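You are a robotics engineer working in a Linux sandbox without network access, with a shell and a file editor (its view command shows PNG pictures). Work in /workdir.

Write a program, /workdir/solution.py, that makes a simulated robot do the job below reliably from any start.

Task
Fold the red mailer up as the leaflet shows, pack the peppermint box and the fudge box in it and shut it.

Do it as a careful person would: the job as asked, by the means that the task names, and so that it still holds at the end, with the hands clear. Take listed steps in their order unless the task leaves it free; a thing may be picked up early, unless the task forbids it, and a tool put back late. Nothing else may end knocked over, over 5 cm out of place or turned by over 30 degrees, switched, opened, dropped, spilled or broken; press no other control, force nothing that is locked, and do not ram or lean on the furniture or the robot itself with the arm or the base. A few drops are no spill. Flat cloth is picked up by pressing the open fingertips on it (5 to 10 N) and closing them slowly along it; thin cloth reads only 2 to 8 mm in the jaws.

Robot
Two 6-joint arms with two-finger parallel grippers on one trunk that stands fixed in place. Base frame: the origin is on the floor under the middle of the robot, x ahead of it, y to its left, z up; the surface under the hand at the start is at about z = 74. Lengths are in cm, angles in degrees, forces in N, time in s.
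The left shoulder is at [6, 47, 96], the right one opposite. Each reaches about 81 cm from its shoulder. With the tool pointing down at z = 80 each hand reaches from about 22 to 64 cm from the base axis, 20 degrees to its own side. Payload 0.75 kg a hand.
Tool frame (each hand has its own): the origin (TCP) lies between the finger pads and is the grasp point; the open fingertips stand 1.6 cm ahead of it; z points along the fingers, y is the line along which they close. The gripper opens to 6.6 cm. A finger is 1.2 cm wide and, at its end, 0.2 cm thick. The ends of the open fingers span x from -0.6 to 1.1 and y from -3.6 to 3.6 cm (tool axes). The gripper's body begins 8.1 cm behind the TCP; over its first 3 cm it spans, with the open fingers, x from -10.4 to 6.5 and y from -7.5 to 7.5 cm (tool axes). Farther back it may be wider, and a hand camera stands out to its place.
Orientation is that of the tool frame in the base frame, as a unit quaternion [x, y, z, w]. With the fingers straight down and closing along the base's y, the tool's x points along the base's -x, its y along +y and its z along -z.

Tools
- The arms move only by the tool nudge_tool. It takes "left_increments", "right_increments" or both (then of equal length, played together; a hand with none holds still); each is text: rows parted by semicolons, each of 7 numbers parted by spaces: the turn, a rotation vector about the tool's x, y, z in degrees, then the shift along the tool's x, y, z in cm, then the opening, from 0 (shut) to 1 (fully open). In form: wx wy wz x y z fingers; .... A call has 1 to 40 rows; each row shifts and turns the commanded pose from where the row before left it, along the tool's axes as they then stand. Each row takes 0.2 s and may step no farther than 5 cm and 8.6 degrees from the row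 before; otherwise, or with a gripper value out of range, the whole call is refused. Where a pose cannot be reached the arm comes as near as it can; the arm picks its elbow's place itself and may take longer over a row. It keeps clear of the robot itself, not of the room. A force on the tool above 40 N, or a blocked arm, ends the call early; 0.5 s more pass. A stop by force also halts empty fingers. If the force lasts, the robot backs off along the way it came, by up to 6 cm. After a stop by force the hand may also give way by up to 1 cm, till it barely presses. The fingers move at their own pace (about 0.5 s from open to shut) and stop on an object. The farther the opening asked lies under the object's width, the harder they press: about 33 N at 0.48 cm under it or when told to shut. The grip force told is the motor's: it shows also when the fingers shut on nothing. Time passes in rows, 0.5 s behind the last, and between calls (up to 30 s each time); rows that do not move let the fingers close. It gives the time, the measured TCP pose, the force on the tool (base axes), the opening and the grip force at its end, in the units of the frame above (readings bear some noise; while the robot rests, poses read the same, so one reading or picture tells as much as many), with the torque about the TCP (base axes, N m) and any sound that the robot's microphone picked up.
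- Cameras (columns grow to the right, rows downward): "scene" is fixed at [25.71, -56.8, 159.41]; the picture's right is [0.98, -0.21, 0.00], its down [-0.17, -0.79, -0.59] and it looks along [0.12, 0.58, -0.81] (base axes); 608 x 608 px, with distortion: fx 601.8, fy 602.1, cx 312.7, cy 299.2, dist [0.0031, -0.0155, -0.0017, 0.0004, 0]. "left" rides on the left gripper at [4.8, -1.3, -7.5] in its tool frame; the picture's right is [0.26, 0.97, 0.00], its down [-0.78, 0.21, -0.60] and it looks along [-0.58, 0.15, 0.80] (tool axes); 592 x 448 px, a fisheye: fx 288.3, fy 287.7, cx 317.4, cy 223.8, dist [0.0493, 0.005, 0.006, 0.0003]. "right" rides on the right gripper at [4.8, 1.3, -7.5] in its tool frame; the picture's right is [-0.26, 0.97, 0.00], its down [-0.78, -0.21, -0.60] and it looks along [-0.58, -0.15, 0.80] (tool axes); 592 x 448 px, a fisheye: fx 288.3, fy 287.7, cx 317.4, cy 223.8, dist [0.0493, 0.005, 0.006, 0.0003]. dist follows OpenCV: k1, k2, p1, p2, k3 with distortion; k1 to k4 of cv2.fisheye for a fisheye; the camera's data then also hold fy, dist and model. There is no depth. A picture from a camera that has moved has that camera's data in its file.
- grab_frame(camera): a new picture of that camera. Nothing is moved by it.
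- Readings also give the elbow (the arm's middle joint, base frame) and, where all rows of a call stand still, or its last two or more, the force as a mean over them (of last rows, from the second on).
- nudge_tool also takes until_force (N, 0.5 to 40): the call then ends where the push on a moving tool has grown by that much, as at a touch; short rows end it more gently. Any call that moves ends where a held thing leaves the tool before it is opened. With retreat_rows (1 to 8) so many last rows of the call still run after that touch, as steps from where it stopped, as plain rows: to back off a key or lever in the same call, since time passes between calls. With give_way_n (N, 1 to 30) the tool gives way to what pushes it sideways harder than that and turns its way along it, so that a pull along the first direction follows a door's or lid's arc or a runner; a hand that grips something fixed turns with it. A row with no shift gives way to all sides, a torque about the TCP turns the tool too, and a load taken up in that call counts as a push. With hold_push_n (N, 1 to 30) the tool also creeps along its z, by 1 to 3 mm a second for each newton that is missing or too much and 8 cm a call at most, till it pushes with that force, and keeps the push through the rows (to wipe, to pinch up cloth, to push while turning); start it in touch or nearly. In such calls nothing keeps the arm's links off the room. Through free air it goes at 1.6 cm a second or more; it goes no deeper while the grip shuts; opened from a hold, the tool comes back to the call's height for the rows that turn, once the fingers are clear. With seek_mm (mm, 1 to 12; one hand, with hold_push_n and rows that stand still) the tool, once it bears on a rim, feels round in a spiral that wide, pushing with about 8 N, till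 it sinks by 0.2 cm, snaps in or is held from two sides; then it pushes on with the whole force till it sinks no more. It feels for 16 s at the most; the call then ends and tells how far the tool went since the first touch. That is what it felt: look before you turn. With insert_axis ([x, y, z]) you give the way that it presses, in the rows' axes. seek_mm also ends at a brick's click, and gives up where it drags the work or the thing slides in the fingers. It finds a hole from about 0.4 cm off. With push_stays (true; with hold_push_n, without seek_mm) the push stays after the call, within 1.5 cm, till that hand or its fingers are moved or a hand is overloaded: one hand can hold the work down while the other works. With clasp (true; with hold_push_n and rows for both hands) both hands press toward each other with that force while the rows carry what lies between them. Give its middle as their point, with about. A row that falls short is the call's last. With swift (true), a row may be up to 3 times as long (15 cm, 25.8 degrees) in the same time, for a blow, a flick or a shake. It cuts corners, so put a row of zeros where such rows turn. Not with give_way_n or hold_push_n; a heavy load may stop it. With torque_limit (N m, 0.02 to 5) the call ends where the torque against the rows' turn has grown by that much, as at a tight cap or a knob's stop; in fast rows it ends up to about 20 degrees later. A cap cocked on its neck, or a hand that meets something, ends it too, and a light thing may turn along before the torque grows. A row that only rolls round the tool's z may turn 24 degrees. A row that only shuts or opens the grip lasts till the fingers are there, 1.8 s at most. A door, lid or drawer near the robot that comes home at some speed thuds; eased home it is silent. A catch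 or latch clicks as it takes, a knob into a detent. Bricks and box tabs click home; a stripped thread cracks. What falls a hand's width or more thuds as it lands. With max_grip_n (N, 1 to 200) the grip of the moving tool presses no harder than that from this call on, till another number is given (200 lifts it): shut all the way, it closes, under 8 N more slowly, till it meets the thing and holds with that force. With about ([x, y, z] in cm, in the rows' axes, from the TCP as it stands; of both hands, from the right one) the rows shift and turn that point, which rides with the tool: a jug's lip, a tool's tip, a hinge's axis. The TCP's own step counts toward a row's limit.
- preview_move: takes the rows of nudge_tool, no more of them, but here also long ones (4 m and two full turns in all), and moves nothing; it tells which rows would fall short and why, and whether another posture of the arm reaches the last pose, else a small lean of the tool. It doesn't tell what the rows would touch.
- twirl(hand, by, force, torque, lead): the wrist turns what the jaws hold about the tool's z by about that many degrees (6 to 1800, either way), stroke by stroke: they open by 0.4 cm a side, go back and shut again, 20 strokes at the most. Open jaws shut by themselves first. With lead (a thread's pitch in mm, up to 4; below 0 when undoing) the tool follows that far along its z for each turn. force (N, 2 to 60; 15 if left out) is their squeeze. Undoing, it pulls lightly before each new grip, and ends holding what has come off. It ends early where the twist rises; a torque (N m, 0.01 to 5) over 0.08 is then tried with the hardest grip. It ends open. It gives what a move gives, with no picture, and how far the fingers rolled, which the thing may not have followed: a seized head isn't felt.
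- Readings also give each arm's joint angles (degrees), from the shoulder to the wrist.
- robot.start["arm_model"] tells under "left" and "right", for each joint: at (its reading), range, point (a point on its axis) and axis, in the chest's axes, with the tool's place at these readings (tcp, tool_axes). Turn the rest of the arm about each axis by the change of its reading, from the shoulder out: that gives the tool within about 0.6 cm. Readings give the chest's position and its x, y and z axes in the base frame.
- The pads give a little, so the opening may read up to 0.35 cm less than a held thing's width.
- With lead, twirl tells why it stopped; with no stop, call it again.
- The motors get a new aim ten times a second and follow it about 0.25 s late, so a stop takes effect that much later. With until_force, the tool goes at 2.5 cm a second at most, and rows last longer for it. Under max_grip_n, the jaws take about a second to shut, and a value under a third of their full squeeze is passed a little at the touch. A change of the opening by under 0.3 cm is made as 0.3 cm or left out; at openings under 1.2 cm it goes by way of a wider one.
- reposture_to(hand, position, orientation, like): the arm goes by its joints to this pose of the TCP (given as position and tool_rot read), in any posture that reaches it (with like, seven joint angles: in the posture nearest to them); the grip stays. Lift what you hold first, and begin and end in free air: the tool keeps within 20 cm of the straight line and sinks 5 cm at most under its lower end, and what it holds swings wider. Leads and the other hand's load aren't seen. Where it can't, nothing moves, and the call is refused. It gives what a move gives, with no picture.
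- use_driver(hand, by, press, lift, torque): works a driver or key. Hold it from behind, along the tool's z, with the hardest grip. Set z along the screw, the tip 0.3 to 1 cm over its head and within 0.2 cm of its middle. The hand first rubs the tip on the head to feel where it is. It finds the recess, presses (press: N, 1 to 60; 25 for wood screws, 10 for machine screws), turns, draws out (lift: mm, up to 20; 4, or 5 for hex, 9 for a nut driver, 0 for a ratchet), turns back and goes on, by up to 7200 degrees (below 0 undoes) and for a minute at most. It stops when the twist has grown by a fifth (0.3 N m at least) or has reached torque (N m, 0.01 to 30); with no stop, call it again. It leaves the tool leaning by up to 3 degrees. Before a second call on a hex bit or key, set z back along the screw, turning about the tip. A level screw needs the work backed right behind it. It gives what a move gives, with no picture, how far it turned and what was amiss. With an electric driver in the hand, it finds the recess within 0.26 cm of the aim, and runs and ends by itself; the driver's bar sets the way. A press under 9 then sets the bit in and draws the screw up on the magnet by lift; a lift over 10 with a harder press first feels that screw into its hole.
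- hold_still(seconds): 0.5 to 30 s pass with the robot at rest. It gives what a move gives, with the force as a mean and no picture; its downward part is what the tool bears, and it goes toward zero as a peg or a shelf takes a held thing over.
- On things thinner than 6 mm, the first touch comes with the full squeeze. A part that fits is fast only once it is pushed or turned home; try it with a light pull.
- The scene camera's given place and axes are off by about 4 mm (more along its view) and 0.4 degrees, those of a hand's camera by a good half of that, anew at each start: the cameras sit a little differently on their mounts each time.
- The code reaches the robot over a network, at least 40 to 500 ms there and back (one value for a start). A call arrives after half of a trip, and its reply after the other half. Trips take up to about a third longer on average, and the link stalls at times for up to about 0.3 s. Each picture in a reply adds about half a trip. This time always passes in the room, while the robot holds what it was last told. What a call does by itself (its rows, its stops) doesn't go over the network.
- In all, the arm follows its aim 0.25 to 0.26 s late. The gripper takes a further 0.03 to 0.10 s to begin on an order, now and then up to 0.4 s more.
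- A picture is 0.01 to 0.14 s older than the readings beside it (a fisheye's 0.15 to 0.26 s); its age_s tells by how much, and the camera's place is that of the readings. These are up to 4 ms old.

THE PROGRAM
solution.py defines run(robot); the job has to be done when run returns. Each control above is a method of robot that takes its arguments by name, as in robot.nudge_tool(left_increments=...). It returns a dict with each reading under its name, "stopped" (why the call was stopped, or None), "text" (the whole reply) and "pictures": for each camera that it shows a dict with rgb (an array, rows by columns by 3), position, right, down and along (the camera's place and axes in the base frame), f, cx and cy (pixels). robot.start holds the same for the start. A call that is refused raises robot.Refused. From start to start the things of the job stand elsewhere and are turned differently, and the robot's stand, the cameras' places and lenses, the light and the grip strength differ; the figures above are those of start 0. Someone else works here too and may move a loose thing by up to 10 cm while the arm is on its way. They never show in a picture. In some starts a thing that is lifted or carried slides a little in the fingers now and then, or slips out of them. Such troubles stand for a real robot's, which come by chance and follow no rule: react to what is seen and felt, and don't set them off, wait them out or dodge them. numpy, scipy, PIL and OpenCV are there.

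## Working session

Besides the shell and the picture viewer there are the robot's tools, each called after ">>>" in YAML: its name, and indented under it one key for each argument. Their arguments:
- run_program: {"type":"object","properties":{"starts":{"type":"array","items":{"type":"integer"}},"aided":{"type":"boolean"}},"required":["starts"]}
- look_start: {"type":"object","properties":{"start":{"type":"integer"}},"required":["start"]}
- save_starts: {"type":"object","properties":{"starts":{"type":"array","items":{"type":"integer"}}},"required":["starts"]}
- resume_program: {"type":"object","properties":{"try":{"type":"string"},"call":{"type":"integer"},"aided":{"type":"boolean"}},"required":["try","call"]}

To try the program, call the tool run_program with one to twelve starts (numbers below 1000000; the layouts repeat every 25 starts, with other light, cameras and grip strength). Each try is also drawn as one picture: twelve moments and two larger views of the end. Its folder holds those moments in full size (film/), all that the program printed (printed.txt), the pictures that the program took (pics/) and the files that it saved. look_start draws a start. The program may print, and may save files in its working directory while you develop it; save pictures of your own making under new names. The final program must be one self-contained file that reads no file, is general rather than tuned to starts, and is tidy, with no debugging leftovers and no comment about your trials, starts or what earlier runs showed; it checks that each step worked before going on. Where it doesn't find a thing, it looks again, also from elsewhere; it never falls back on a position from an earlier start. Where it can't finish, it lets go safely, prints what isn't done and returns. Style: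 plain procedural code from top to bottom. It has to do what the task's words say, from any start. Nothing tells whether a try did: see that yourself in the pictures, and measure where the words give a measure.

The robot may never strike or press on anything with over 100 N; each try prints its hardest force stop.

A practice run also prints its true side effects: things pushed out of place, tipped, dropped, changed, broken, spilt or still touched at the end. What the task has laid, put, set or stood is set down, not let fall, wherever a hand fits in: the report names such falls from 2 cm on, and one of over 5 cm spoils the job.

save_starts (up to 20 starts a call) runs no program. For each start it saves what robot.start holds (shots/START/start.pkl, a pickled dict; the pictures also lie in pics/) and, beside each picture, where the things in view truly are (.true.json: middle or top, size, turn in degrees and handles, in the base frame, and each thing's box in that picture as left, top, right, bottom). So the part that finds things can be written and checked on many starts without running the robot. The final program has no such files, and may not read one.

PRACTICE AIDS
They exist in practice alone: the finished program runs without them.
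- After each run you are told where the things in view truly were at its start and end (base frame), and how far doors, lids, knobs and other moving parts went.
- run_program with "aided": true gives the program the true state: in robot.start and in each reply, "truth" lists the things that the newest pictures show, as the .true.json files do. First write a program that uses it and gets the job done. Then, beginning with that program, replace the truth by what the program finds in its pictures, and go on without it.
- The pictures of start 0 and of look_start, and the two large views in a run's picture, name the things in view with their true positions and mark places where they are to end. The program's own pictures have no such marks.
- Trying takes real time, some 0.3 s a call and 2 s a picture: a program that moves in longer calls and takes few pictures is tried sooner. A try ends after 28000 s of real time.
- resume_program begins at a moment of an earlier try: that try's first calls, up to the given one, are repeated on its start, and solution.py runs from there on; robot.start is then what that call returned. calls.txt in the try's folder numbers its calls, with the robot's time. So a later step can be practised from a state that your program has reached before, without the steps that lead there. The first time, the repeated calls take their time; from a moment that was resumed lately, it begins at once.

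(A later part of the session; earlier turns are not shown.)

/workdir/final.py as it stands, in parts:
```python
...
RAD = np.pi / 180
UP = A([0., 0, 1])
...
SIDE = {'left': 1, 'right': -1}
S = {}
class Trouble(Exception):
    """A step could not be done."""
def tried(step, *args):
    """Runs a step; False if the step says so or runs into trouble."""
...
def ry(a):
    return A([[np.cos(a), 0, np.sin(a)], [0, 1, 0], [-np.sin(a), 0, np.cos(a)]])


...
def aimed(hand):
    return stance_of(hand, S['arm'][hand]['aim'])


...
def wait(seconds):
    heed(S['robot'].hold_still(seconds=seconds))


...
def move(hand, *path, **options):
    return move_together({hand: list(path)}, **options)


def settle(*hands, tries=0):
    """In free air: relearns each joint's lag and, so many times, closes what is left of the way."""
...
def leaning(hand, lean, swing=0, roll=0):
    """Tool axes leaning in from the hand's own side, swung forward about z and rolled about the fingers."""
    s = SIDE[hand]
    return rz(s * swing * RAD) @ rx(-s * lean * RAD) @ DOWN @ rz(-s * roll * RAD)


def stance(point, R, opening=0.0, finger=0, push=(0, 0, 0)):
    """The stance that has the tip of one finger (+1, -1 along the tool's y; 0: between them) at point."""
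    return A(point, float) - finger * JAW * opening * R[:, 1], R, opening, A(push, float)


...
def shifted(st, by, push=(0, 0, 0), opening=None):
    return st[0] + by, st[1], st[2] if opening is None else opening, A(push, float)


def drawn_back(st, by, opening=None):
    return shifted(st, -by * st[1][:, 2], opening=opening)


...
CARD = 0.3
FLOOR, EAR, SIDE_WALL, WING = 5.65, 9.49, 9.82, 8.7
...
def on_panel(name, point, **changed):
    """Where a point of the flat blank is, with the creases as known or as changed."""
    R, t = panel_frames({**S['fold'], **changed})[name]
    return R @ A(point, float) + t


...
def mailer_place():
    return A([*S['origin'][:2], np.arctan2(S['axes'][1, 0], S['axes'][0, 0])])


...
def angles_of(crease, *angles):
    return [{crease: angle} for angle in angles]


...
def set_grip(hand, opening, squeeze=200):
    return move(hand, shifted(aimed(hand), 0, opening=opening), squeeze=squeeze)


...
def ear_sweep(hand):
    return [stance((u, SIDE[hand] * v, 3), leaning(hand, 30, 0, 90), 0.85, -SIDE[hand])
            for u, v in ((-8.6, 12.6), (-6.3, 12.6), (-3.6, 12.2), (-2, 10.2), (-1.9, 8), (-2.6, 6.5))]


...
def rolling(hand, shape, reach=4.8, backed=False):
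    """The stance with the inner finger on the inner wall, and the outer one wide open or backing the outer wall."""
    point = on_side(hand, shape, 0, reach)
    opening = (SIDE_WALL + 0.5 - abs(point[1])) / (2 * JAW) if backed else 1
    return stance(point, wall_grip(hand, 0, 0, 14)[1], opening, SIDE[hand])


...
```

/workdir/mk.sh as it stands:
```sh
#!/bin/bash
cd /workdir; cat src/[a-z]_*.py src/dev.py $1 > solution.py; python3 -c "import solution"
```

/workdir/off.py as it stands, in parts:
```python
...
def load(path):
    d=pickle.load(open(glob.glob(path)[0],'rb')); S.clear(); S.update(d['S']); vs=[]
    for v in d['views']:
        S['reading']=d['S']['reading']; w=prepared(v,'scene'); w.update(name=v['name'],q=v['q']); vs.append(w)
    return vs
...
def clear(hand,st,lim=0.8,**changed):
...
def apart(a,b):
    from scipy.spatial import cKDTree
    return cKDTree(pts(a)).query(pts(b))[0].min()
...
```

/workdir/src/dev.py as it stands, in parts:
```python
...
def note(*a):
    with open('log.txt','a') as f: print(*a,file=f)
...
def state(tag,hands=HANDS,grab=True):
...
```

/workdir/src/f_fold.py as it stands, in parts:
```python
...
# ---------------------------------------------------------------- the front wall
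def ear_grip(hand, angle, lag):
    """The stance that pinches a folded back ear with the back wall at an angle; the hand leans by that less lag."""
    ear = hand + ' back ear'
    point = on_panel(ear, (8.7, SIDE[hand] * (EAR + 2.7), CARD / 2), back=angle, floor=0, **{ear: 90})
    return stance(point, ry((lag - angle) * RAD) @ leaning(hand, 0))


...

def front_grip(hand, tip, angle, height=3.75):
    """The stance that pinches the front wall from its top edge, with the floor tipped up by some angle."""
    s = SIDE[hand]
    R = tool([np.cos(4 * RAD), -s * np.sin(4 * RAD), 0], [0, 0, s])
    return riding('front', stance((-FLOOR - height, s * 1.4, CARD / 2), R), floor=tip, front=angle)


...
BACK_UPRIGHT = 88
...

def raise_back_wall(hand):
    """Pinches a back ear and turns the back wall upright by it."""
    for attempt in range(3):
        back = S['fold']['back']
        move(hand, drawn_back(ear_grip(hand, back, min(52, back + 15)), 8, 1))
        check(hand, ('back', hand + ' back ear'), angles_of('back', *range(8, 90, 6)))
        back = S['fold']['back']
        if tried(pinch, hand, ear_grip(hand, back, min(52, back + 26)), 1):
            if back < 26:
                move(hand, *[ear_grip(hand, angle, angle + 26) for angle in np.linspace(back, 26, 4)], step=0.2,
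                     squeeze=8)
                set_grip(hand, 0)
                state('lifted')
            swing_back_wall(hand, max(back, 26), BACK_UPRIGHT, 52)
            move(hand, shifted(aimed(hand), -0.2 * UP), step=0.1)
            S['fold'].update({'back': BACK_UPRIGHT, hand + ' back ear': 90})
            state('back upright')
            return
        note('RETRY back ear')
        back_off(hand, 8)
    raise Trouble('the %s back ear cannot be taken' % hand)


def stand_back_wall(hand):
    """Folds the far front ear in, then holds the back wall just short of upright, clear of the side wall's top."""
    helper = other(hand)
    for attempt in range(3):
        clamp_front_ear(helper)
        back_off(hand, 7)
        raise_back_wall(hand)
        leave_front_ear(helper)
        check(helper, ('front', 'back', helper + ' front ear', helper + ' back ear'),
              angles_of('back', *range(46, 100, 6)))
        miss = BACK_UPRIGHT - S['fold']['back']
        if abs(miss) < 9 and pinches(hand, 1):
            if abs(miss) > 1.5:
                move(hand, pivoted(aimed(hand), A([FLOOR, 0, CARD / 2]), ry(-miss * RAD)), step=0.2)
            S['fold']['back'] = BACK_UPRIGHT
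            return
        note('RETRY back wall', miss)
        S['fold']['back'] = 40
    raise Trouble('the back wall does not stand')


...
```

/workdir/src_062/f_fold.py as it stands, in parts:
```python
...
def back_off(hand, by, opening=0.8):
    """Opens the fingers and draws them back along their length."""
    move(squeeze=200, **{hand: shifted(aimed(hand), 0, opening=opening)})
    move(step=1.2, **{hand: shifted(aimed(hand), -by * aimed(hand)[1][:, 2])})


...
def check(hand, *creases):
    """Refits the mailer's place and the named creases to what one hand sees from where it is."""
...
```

```bash
cd /workdir && cat > t_p.py <<'EOF'
from off import *
d=pickle.load(open('runs/066_start6/ck_524.4.pkl','rb')); S.update(d['S'])
L=aimed('left'); L=(L[0],L[1],0.)
print(S['fold'], mailer_place())
s=-1
st=stance((-8, s * 3.5, 4.5), leaning('right', 25, 0, 90), 0.75, -s)
print('old',apart(st,L))
for lean in (30,40,50):
  for roll in (90,):
    for op,f in ((0,0),(0.6,-s),(0.6,s)):
      st=stance((-5.9, s * 7, 4.5), leaning('right', lean, 0, roll), op, f)
      print(lean,roll,op,f,'%.1f'%apart(st,L),clear('right',st,front=90))
for p in ear_sweep('right'): print('sweep %.1f'%apart(p,L), np.round(p[0],1))
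for sh in ((88,15,12),(88,95,12),(88,95,62)): print('roll %.1f'%apart(rolling('right',sh),L))
EOF
python3 t_p.py
```

```text
{'floor': 0, 'front': np.float64(83.8572612478278), 'back': 88, 'lid': 0, 'flap': 0, 'left front ear': 0, 'left back ear': 90, 'left wing': 0, 'left outer': 0, 'left top': 0, 'left inner': 0, 'right front ear': np.float64(100.0), 'right back ear': np.float64(100.0), 'right wing': 0, 'right outer': 0, 'right top': 0, 'right inner': 0} [35.82  1.89  0.21]
old 5.414721335372255
30 90 0 0 8.2 F -0.1(f+1 d2.8); rfe -0.1(f+1 d2.8); q[47, 30, 106, 46, 34, 88]
30 90 0.6 1 8.6 F -0.1(f+1 d2.8); rfe -0.1(f+1 d2.8); q[49, 28, 110, 49, 32, 87]
30 90 0.6 -1 8.1 F 0.1(f-1 d3.0); rfe -0.1(f+1 d1.8); q[46, 33, 102, 44, 37, 90]
40 90 0 0 9.6 F -0.1(f+1 d3.0); rfe -0.1(f+1 d3.0); q[44, 31, 110, 69, 36, 64]
40 90 0.6 1 9.6 F -0.1(f+1 d3.0); rfe -0.1(f+1 d3.0); q[45, 29, 114, 73, 34, 61]
40 90 0.6 -1 9.6 F 0.1(f-1 d3.2); rfe -0.1(f+1 d2.0); q[42, 33, 106, 65, 38, 67]
50 90 0 0 9.7 F -0.1(f+1 d3.2); rfe -0.1(f+1 d3.0); q[40, 34, 113, 86, 43, 45]
50 90 0.6 1 9.8 F -0.1(f+1 d3.2); rfe -0.1(f+1 d3.0); q[42, 32, 117, 90, 42, 42]
50 90 0.6 -1 9.7 F 0.1(f-1 d3.2); rfe -0.1(f+1 d2.2); q[39, 36, 109, 83, 44, 49]
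sweep 14.3 [-11.4 -12.6   3. ]
sweep 13.8 [ -9.1 -12.6   3. ]
sweep 13.3 [ -6.4 -12.2   3. ]
sweep 11.1 [ -4.8 -10.2   3. ]
sweep 8.9 [-4.7 -8.   3. ]
sweep 7.5 [-5.4 -6.5  3. ]
roll 8.2
roll 2.8
roll 5.1
```

```bash
cd /workdir && cat > exp.py <<'EOF'
def fold_side(hand):
    s = SIDE[hand]
    state('begin')
    before = stance((-8.3, s * 5, 4.2), leaning(hand, 25, 0, 90), 0.7, s)
    move(hand, shifted(before, [0, s * 3, 7]))
    settle(hand, tries=1)
    state('above')
    move(hand, before, step=1)
    settle(hand, tries=1)
    state('before')
    for d, t in ((2.0, 1), (2.3, 1), (2.6, 1), (3.0, 1), (3.0, 20), (3.5, 1)):
        move(hand, shifted(before, [d, 0, 0]), step=0.3)
        wait(t)
        state('pushed %.1f' % d)
        move(hand, before, step=0.3)
        wait(2)
        state('released')
    wait(30); state('waited')
STEPS = STEPS[:7] + (('x', fold_side, 'right'),)
STOP='side1'
EOF
./mk.sh exp.py; cat >> t_p.py <<'EOF'
st=stance((-8.3, s * 5, 4.2), leaning('right', 25, 0, 90), 0.7, s)
print(st[0],apart(st,L),clear('right',st,front=80),clear('right',shifted(st,[2.6,0,0]),front=90))
EOF
python3 t_p.py | tail -1
```

```text
[-5.99 -5.    4.2 ] 5.314094370671729 q[51, 33, 100, 34, 36, 103] F -0.1(f-1 d3.0); q[49, 35, 95, 32, 39, 104]
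```

>>> resume_program:
  try: "066_start6"
  call: 240
  aided: true

```text
start 6: the program ran to its end; ended at 647 s after 48 calls; force stops 0; side effects: post box front is still touched; post box left back ear is still touched; picture: runs/069_start6/film.png
truly, at the start (base frame, cm): red mailer middle [36.2, 6.0, 74.1], turned -99.0 degrees; peppermint box middle [55.4, 28.0, 74.8], turned 163.0 degrees; red mailer inside top [36.6, 6.0, 74.3], turned -99.0 degrees; fudge box middle [46.2, -30.6, 74.9], turned 29.0 degrees; red mailer front wall middle [27.5, 7.5, 74.1], turned to 0.0 degrees (shut 90.0, open 0.0); red mailer left front ear middle [29.6, 19.3, 74.1], turned to -0.0 degrees (shut 90.0, open 0.0); red mailer left outer wall middle [38.3, 18.9, 74.1], turned to -0.0 degrees (shut 90.0, open 0.0); red mailer left wall top middle [38.9, 22.3, 74.1], turned to 0.0 degrees (shut 90.0, open 0.0); red mailer left back ear middle [46.7, 16.4, 74.1], turned to 0.0 degrees (shut 90.0, open 0.0); red mailer back wall middle [44.9, 4.6, 74.1], turned to -0.0 degrees (shut 90.0, open 0.0); red mailer left inner wall middle [39.5, 25.7, 74.1], turned to 0.0 degrees (shut 90.0, open 0.0); red mailer right inner wall middle [32.9, -13.6, 74.1], turned to 0.0 degrees (shut 90.0, open 0.0); red mailer right wall top middle [33.5, -10.2, 74.1], turned to 0.0 degrees (shut 90.0, open 0.0); red mailer right front ear middle [25.6, -4.4, 74.1], turned to -0.0 degrees (shut 90.0, open 0.0); red mailer right outer wall middle [34.0, -6.8, 74.1], turned to -0.0 degrees (shut 90.0, open 0.0); red mailer right back ear middle [42.7, -7.2, 74.1], turned to 0.0 degrees (shut 90.0, open 0.0)
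truly, at the end (base frame, cm): red mailer middle [35.9, 1.8, 74.3], turned -77.0 degrees; peppermint box middle [55.4, 28.0, 74.8], turned 163.0 degrees; red mailer inside top [36.3, 1.9, 74.4], turned -77.0 degrees; fudge box middle [48.9, -41.8, 74.9], turned 80.0 degrees; red mailer left back ear middle [37.0, 11.7, 77.5], turned to 91.7 degrees (shut 90.0, open 0.0); red mailer right front ear middle [34.0, -7.8, 77.6], turned to 103.4 degrees (shut 90.0, open 0.0); red mailer front wall middle [29.7, 0.4, 77.2], turned to 78.1 degrees (shut 90.0, open 0.0); red mailer left outer wall middle [33.0, 14.4, 74.3], turned to 0.4 degrees (shut 90.0, open 0.0); red mailer left wall top middle [32.2, 17.8, 74.3], turned to 0.0 degrees (shut 90.0, open 0.0); red mailer left lid wing middle [39.5, 13.9, 86.2], turned to 0.6 degrees (shut 90.0, open 0.0); red mailer left front ear middle [26.8, 12.0, 77.0], turned to -6.1 degrees (shut 90.0, open 0.0); red mailer back wall middle [41.5, 3.1, 77.6], turned to 86.0 degrees (shut 90.0, open 0.0); red mailer right back ear middle [41.2, -6.8, 77.5], turned to 89.1 degrees (shut 90.0, open 0.0); red mailer right outer wall middle [38.8, -10.9, 74.3], turned to 0.2 degrees (shut 90.0, open 0.0); red mailer left inner wall middle [31.4, 21.2, 74.3], turned to -0.0 degrees (shut 90.0, open 0.0); red mailer lid middle [42.0, 3.2, 86.2], turned to -0.7 degrees (shut 90.0, open 0.0)
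truly, parts that move: red mailer front wall turns from 90 (shut) to 0 (open) degrees: 0 at the start, 0 to 80.6 on the way, 78.1 at the end; red mailer left front ear turns from 90 (shut) to 0 (open) degrees: -0 at the start, -6.2 to -0 on the way, -6.1 at the end; red mailer left outer wall turns from 90 (shut) to 0 (open) degrees: -0 at the start, -0 to 0.4 on the way, 0.4 at the end; red mailer left wall top turns from 90 (shut) to 0 (open) degrees: 0 at the start, 0 to 0.1 on the way, 0 at the end; red mailer left back ear turns from 90 (shut) to 0 (open) degrees: 0 at the start, 0 to 93.7 on the way, 91.7 at the end; red mailer back wall turns from 90 (shut) to 0 (open) degrees: -0 at the start, -0 to 86.8 on the way, 86 at the end; red mailer left inner wall turns from 90 (shut) to 0 (open) degrees: 0 at the start, 0 to 0 on the way, -0 at the end; red mailer right inner wall turns from 90 (shut) to 0 (open) degrees: 0 at the start, 0 to 0 on the way, 0 at the end
```

```bash
cd /workdir && cut -c1-200 runs/069_start6/log.txt; cat runs/069_start6/calls_log.txt | cut -c1-120 | head
```

```text
from 066_start6/ck_524.4.pkl 0.06
begin M(-0.3,-0.1,0.3,y-0,t2) B=87 F=81 lbe=92 lfe=-6 rbe=89 rfe=104 |l 3.4,9.4,3.7 e0.4,-0.2,0.8 f13 w0.19 |r -4.8,-15.4,12.9 e-0.5,-0.2,-0.1 f10 w6.38 
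above M(-0.3,-0.1,0.3,y-0,t1) B=87 F=80 lbe=92 lfe=-6 rbe=89 rfe=104 |l 3.4,9.4,3.6 e0.4,-0.2,0.8 f13 w0.19 |r -5.7,-8.0,11.7 e0.3,0.0,0.5 f13 
before M(-0.3,-0.1,0.3,y-0,t1) B=87 F=80 lbe=92 lfe=-6 rbe=89 rfe=104 |l 3.4,9.4,3.7 e0.4,-0.2,0.8 f13 w0.19 |r -5.9,-4.9,4.3 e0.1,0.1,0.1 f5 
pushed 2.0 M(-0.1,-0.1,0.3,y1,t1) B=87 F=80 lbe=93 lfe=-6 rbe=89 rfe=104 |l 3.4,9.5,3.6 e0.4,-0.1,0.8 f14 w0.19 |r -4.4,-5.1,4.0 e-0.4,-0.1,-0.2 f17 
released M(-0.3,-0.1,0.3,y-0,t1) B=87 F=80 lbe=92 lfe=-6 rbe=89 rfe=104 |l 3.4,9.4,3.7 e0.4,-0.2,0.8 f14 w0.19 |r -6.1,-5.1,4.1 e-0.1,-0.1,-0.1 f15 
pushed 2.3 M(-0.0,0.0,0.3,y1,t1) B=87 F=80 lbe=93 lfe=-6 rbe=89 rfe=104 |l 3.4,9.5,3.6 e0.4,-0.1,0.8 f14 w0.19 |r -4.3,-5.0,3.9 e-0.6,-0.0,-0.3 f17 
released M(-0.3,-0.1,0.3,y-0,t1) B=87 F=80 lbe=92 lfe=-6 rbe=89 rfe=104 |l 3.4,9.4,3.7 e0.4,-0.2,0.8 f13 w0.19 |r -6.1,-5.0,4.1 e-0.1,-0.0,-0.1 f14 
pushed 2.6 M(0.1,-0.0,0.2,y2,t1) B=87 F=80 lbe=93 lfe=-6 rbe=89 rfe=104 |l 3.5,9.6,3.6 e0.5,-0.0,0.7 f14 w0.19 |r -4.1,-4.9,3.9 e-0.7,0.1,-0.3 f21 
released M(-0.1,-0.1,0.3,y-0,t1) B=86 F=80 lbe=92 lfe=-6 rbe=89 rfe=104 |l 3.5,9.4,3.7 e0.5,-0.2,0.8 f14 w0.19 |r -6.2,-5.0,4.1 e-0.2,-0.0,-0.1 f14 
pushed 3.0 M(0.2,0.1,0.2,y2,t1) B=86 F=80 lbe=94 lfe=-6 rbe=89 rfe=104 |l 3.6,9.7,3.6 e0.5,0.0,0.7 f14 w0.23 |r -3.9,-4.9,3.8 e-0.9,0.1,-0.4 f22 
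released M(-0.0,-0.1,0.3,y1,t2) B=86 F=80 lbe=92 lfe=-6 rbe=89 rfe=104 |l 3.5,9.5,3.7 e0.5,-0.1,0.8 f14 w0.19 |r -6.1,-5.0,4.1 e-0.1,-0.0,-0.1 f14 
pushed 3.0 M(0.4,0.1,0.2,y3,t1) B=86 F=80 lbe=93 lfe=-6 rbe=89 rfe=104 |l 3.7,9.8,3.6 e0.7,0.1,0.7 f14 w0.23 |r -3.6,-4.8,3.8 e-0.6,0.2,-0.4 f11 
released M(0.2,-0.0,0.3,y1,t1) B=86 F=80 lbe=92 lfe=-6 rbe=89 rfe=104 |l 3.7,9.6,3.7 e0.7,-0.0,0.8 f14 w0.19 |r -6.0,-5.0,4.1 e-0.1,-0.0,-0.1 f14 
pushed 3.5 M(0.5,0.2,0.2,y3,t1) B=86 F=79 lbe=94 lfe=-6 rbe=89 rfe=104 |l 3.8,9.8,3.6 e0.8,0.2,0.7 f14 w0.23 |r -3.5,-4.8,3.8 e-1.0,0.2,-0.4 f22 
released M(0.2,-0.0,0.3,y1,t1) B=86 F=79 lbe=92 lfe=-6 rbe=89 rfe=104 |l 3.7,9.6,3.7 e0.7,-0.1,0.8 f14 w0.19 |r -6.1,-4.9,4.2 e-0.1,0.1,-0.0 f15 
waited M(0.1,-0.1,0.3,y1,t1) B=86 F=78 lbe=92 lfe=-6 rbe=89 rfe=103 |l 3.6,9.5,3.7 e0.6,-0.1,0.8 f14 w0.19 |r -6.0,-4.9,4.6 e-0.1,0.1,0.4 f5 
== side1 done, call 288, t=647 M(0.1,-0.1,0.3,y1,t1) B=86 F=78 lbe=92 lfe=-6 rbe=89 rfe=103 |l 3.6,9.5,3.7 e0.6,-0.1,0.8 f14 w0.19 |r -6.0,-4.8,4.7 e-0.0,0.2,0.5 f5 
242 526 {'r': 5} [ 0.   1.5  0.3 -0.  -0.2 -0.2] [ 0.2  1.9 -0.5  0.  -0.3  0.1] 
243 528 {'r': 1} [ 0.   1.5  0.3 -0.  -0.2 -0.2] [-0.1  1.7 -0.2  0.5 -0.  -0.3] 
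245 530 {'r': 8} [-0.   1.5  0.3  0.1 -0.2 -0.4] [ 0.3  1.7 -0.1  0.6 -0.6 -0.6] 
246 531 {'r': 1} [-0.   1.5  0.3  0.1 -0.2 -0.4] [ 0.2  1.7  0.6  0.5 -0.2 -0.3] 
248 534 {'r': 7} [ 0.1  1.5  0.2  0.  -0.1 -0.5] [-0.4  1.8 -0.5  0.2 -0.4  0. ] 
251 538 {'r': 7} [-0.1  1.5  0.1  0.3 -0.2 -0.8] [ 0.3 -0.6  0.8  0.8 -0.6 -0.5] 
254 543 {'r': 8} [ 0.   1.5  0.1  0.2 -0.2 -1.4] [-0.6  1.7 -0.4  0.4 -0.6 -0.3] 
257 548 {'r': 8} [-0.1  1.5  0.1  0.5 -0.3 -1. ] [ 0.3 -0.6  0.6  0.6 -0.5 -0.7] 
260 554 {'r': 9} [ 0.1  1.4  0.2  0.  -0.3 -1.4] [-0.7  1.6 -0.4  0.3 -0.7  0.1] 
263 558 {'r': 9} [-0.1  1.4  0.1  0.7 -0.2 -1. ] [ 0.1 -0.6  0.7  1.2 -0.6 -1. ] 
```

```bash
cd /workdir && ls runs/069_start6/pics | head -3; python3 -c "
import cv2,glob
f=sorted(glob.glob('runs/069_start6/pics/*scene.png'))[0]
im=cv2.imread(f)[150:450,60:360]
im=cv2.resize(im,None,fx=3,fy=3,interpolation=cv2.INTER_CUBIC)
im=(255*(im/255.)**0.6).astype('uint8')
cv2.imwrite('/tmp/z.png',im)"
```

```text
284_scene.json
284_scene.png
287_scene.json
```

View /tmp/z.png

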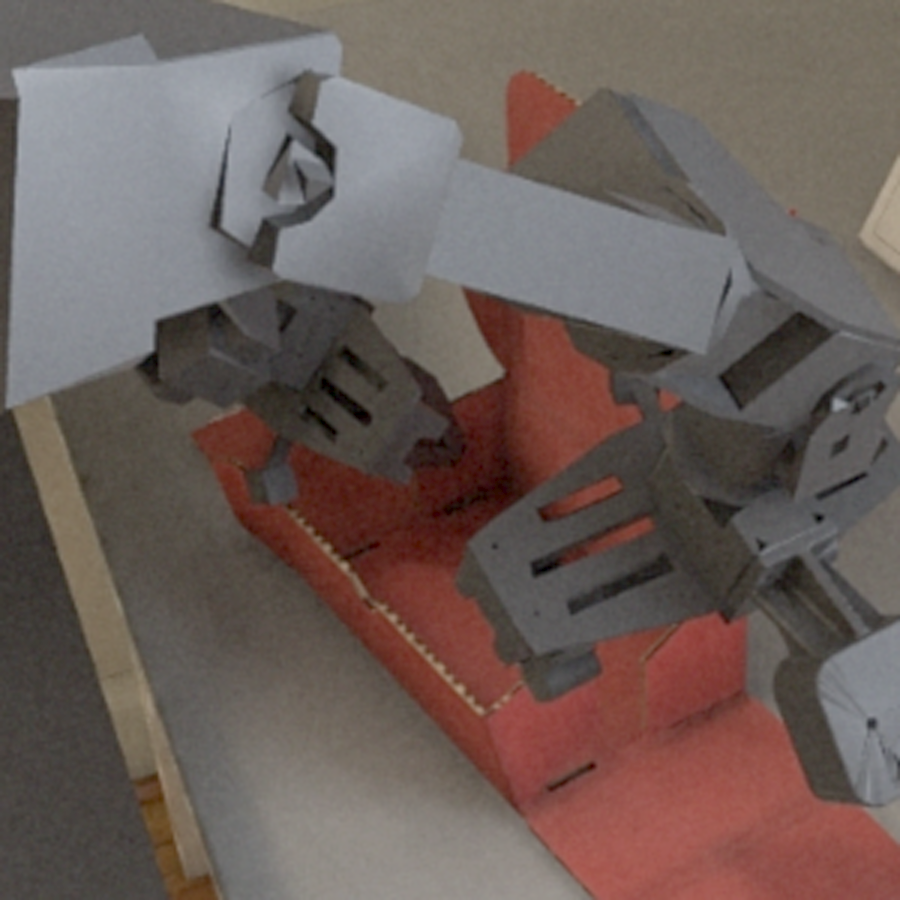

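View /workdir/runs/069_start6/film.png

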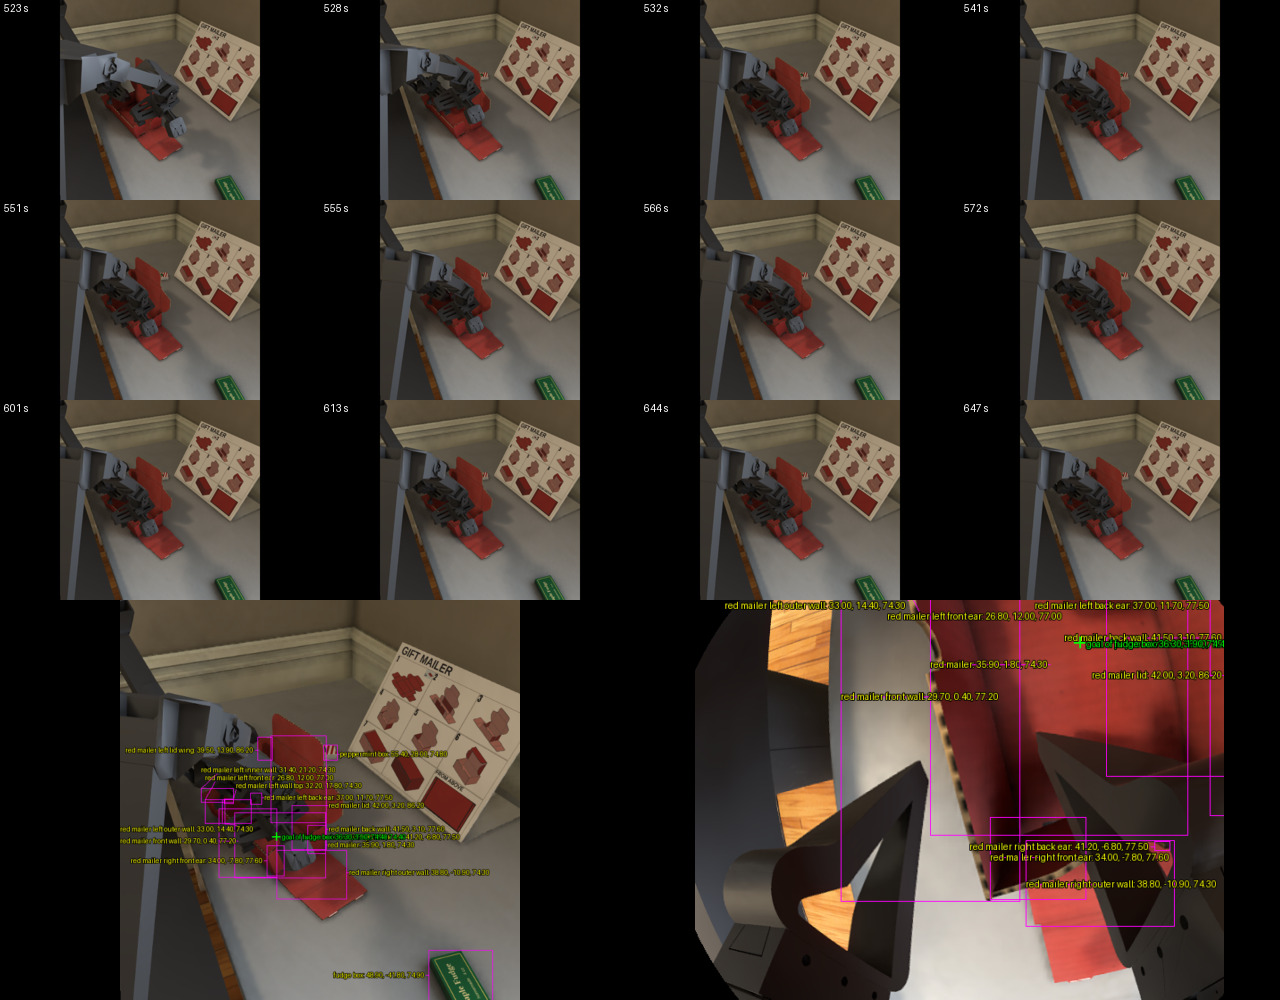

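```bash
cd /workdir && python3 - <<'EOF'
import re
p='src/f_fold.py'; s=open(p).read()
old=s[s.index("def ear_grip("):s.index("def front_grip(")]
new='''def ear_grip(hand, angle, lag, shallow=0):
    """The stance that pinches a folded back ear with the back wall at an angle; the hand leans by that less lag."""
    ear = hand + ' back ear'
    point = on_panel(ear, (8.7, SIDE[hand] * (EAR + 2.7), CARD / 2), back=angle, floor=0, **{ear: 90})
    return drawn_back(stance(point, ry((lag - angle) * RAD) @ leaning(hand, 0)), shallow)


def swing_back_wall(hand, start, end, *grip):
    move(hand, *[ear_grip(hand, angle, *grip) for angle in np.linspace(start, end, 19)], step=0.5)


'''
s=s.replace(old,new)
old=s[s.index("def raise_back_wall("):s.index("def stand_back_wall(")]
new='''def raise_back_wall(hand):
    """Pinches a back ear and turns the back wall upright by it, with the hand's camera clear of the front wall."""
    def grip(angle, lean=26):
        return ear_grip(hand, angle, min(angle + lean, 57), 0.7)
    for attempt in range(3):
        move(hand, drawn_back(grip(S['fold']['back'], 15), 7.3, 1))
        check(hand, ('back', hand + ' back ear'), angles_of('back', *range(8, 90, 6)))
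        back = S['fold']['back']
        if tried(pinch, hand, grip(back), 1):
            if back < 31:
                move(hand, *map(grip, np.linspace(back, 31, 4)), step=0.2, squeeze=8)
                set_grip(hand, 0)
                state('lifted')
            swing_back_wall(hand, max(back, 31), BACK_UPRIGHT, 57, 0.7)
            move(hand, shifted(aimed(hand), -0.2 * UP), step=0.1)
            S['fold'].update({'back': BACK_UPRIGHT, hand + ' back ear': 90})
            state('back upright')
            return
        note('RETRY back ear')
        back_off(hand, 8)
    raise Trouble('the %s back ear cannot be taken' % hand)


'''
s=s.replace(old,new)
open(p,'w').write(s)
EOF
cat > exp.py <<'EOF'
STOP='ear4'
EOF
./mk.sh exp.py && python3 fake.py back side1 ear4 2>&1 | cut -c1-260
```

```text
sweets  t=   0  apart 0.0 
layout  t=  20  l: lo[10  2 28 -6] hi[41 48 83 50] jump4 plat11.2 r: lo[12  2 30 -5] hi[50 45 90 50] jump3 plat13.0 apart 11.6 tried
ear1    t=  79  l: lo[ 22   6  36 -37] hi[48 79 60 43] jump4 plat14.0 r: lo[12 20 34 24] hi[ 40  28  49 124] jump5 plat13.1 apart 2.7 lay_ear_over
ear2    t= 138  l: lo[22 17 43 35] hi[ 51  21  57 131] jump5 plat13.8 r: lo[ 12   7  32 -50] hi[38 84 52 39] jump4 plat13.4 apart 2.5 lay_ear_over
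front   t= 308  l: lo[ 22 -31  17 -50] hi[ 63  48  97 128] jump5 plat2.4 r: lo[ 14 -86  36  20] hi[ 57  21 104 148] jump5 plat1.6 apart 3.9 swing_back_wall
back    t= 352  l: lo[ 18 -46  21 -40] hi[ 55  22  96 106] jump4 plat4.3 r: lo[ 9 13 27 24] hi[33 63 89 92] jump4 plat3.4 apart 3.6 sweep_and_clamp
     ('right', 'set_grip') -0.0 [-5.5 -6.5  3. ] F -0.1(f-1 d4.5); rfe -0.0(f-1 d4.8); q[48, 33, 105, 48, 32, 89]
side1   t= 496  l: lo[ 31 -50  37 106] hi[ 33 -46  43 112] jump2 plat8.1 r: lo[  10  -26   25 -160] hi[ 40  72  58 157] jump5 plat6.5 apart 2.1 roll_side_again
     ('left', 'start_side') 0.0 [2.7 9.7 3.8] L 0.2(big d10.0); T 0.0(big d10.6); lbe -0.1(f-1 d2.0); lw 0.6(big d10.0); q[61, 31, 106, -49, 39, 110]
     ('right', 'roll_side') -0.1 [ 0.  -9.9  1.8] ro -0.1(f+1 d3.5); rt -0.1(f+1 d4.0); ri -0.1(f+1 d6.2); q[55, 39, 90, -15, 42, -124]
     ('right', 'close_side') -0.1 [ 0.  -9.5  1.2] floor 0.8(f+1 d0.0); rfe -0.1(f-1 d5.8); rbe -0.1(f-1 d3.5); ro 0.5(f+1 d0.0); ri -0.1(f-1 d7.8); q[56, 40, 90, -15, 42, -124]
     ('right', 'set_grip') -0.1 [ 0.  -9.5  1.2] floor 0.8(f-1 d0.0); rfe 0.6(f-1 d3.8); rbe 0.6(f-1 d3.5); ro -0.1(f+1 d3.2); rt 0.1(f+1 d5.2); ri -0.1(f-1 d7.8); q[56, 40, 90, -15, 42, -124]
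     ('right', 'roll_side_again') -0.1 [-0.  -8.2  2.1] ro 0.5(f+1 d0.0); ri -0.1(f+1 d5.8); q[57, 40, 87, -15, 44, -124]
ear4    t= 536  l: lo[  8 -46  28  72] hi[ 35  61  54 106] jump5 plat4.7 r: lo[  12  -18   44 -126] hi[38 17 52 31] jump5 plat5.9 apart 4.0 back_off
     ('right', 'pinch') 0.0 [ 0.  -9.5  3. ] rfe -0.1(f+1 d3.2); rbe -0.1(f+1 d1.8); ro -0.1(f+1 d4.0); rt -0.1(f+1 d4.0); ri -0.1(f-1 d4.0); q[55, 34, 97, -18, 44, -103]
     ('left', 'back_off') 0.3 [2.1 9.5 4.7] T 0.3(big d10.0); q[57, 36, 94, -42, 35, 80]
     ('right', 'carry_to') 0.4 [ 0.  -9.5  3.4] rfe -0.1(f+1 d2.5); rbe -0.1(f+1 d1.2); ro -0.1(f+1 d3.5); rt -0.1(f+1 d3.8); ri -0.1(f-1 d3.5); q[55, 33, 97, -18, 45, -104]
     ('left', 'set_grip') -0.0 [-5.4  6.5  3. ] F -0.1(f+1 d4.5); lfe -0.0(f+1 d4.8); q[47, 35, 102, 46, 33, 91]
side2   t= 680  l: lo[  12  -25   26 -159] hi[ 42  70  59 155] jump5 plat8.2 r: lo[  31  -18   37 -104] hi[  34  -17   44 -103] jump4 plat5.7 apart 2.1 roll_side_again
setout  t= 693  l: lo[-17   0  50  29] hi[13 18 69 35] jump1 plat10.9 r: lo[ -17  -18   45 -120] hi[38  0 69 29] jump5 plat5.9 apart 10.3 stand_by
pack1   t= 737  l: lo[-17 -31  30 -44] hi[ 53   8  69 102] jump5 plat10.6 r: lo[-17   0  50 -48] hi[26 85 69 29] jump4 plat10.9 apart 4.6 lay_in
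pack2   t= 778  l: lo[-17   0  50 -48] hi[26 85 69 29] jump4 plat10.9 r: lo[-17 -25  31 -88] hi[51  8 69 51] jump5 plat10.4 apart 5.1 lay_in
flap    t= 845  l: lo[ -16    1   28 -109] hi[ 45 150  85 126] jump5 plat4.5 r: lo[-15 -52  39 -82] hi[34 -2 68 24] jump4 plat3.2 apart 3.4 push_front_wall
wings   t= 903  l: lo[ 14  68  48 -41] hi[ 40 129  63  65] jump4 plat12.2 r: lo[ 10 -52  39 -83] hi[40 81 63 65] jump4 plat3.2 apart 10.7 sweep_and_clamp
shut    t=1126  l: lo[  2 -97  18 -82] hi[46 88 87 56] jump5 plat2.1 r: lo[ 23  74  49 -51] hi[24 88 58 53] jump5 plat13.1 apart 13.0 press_lid
```

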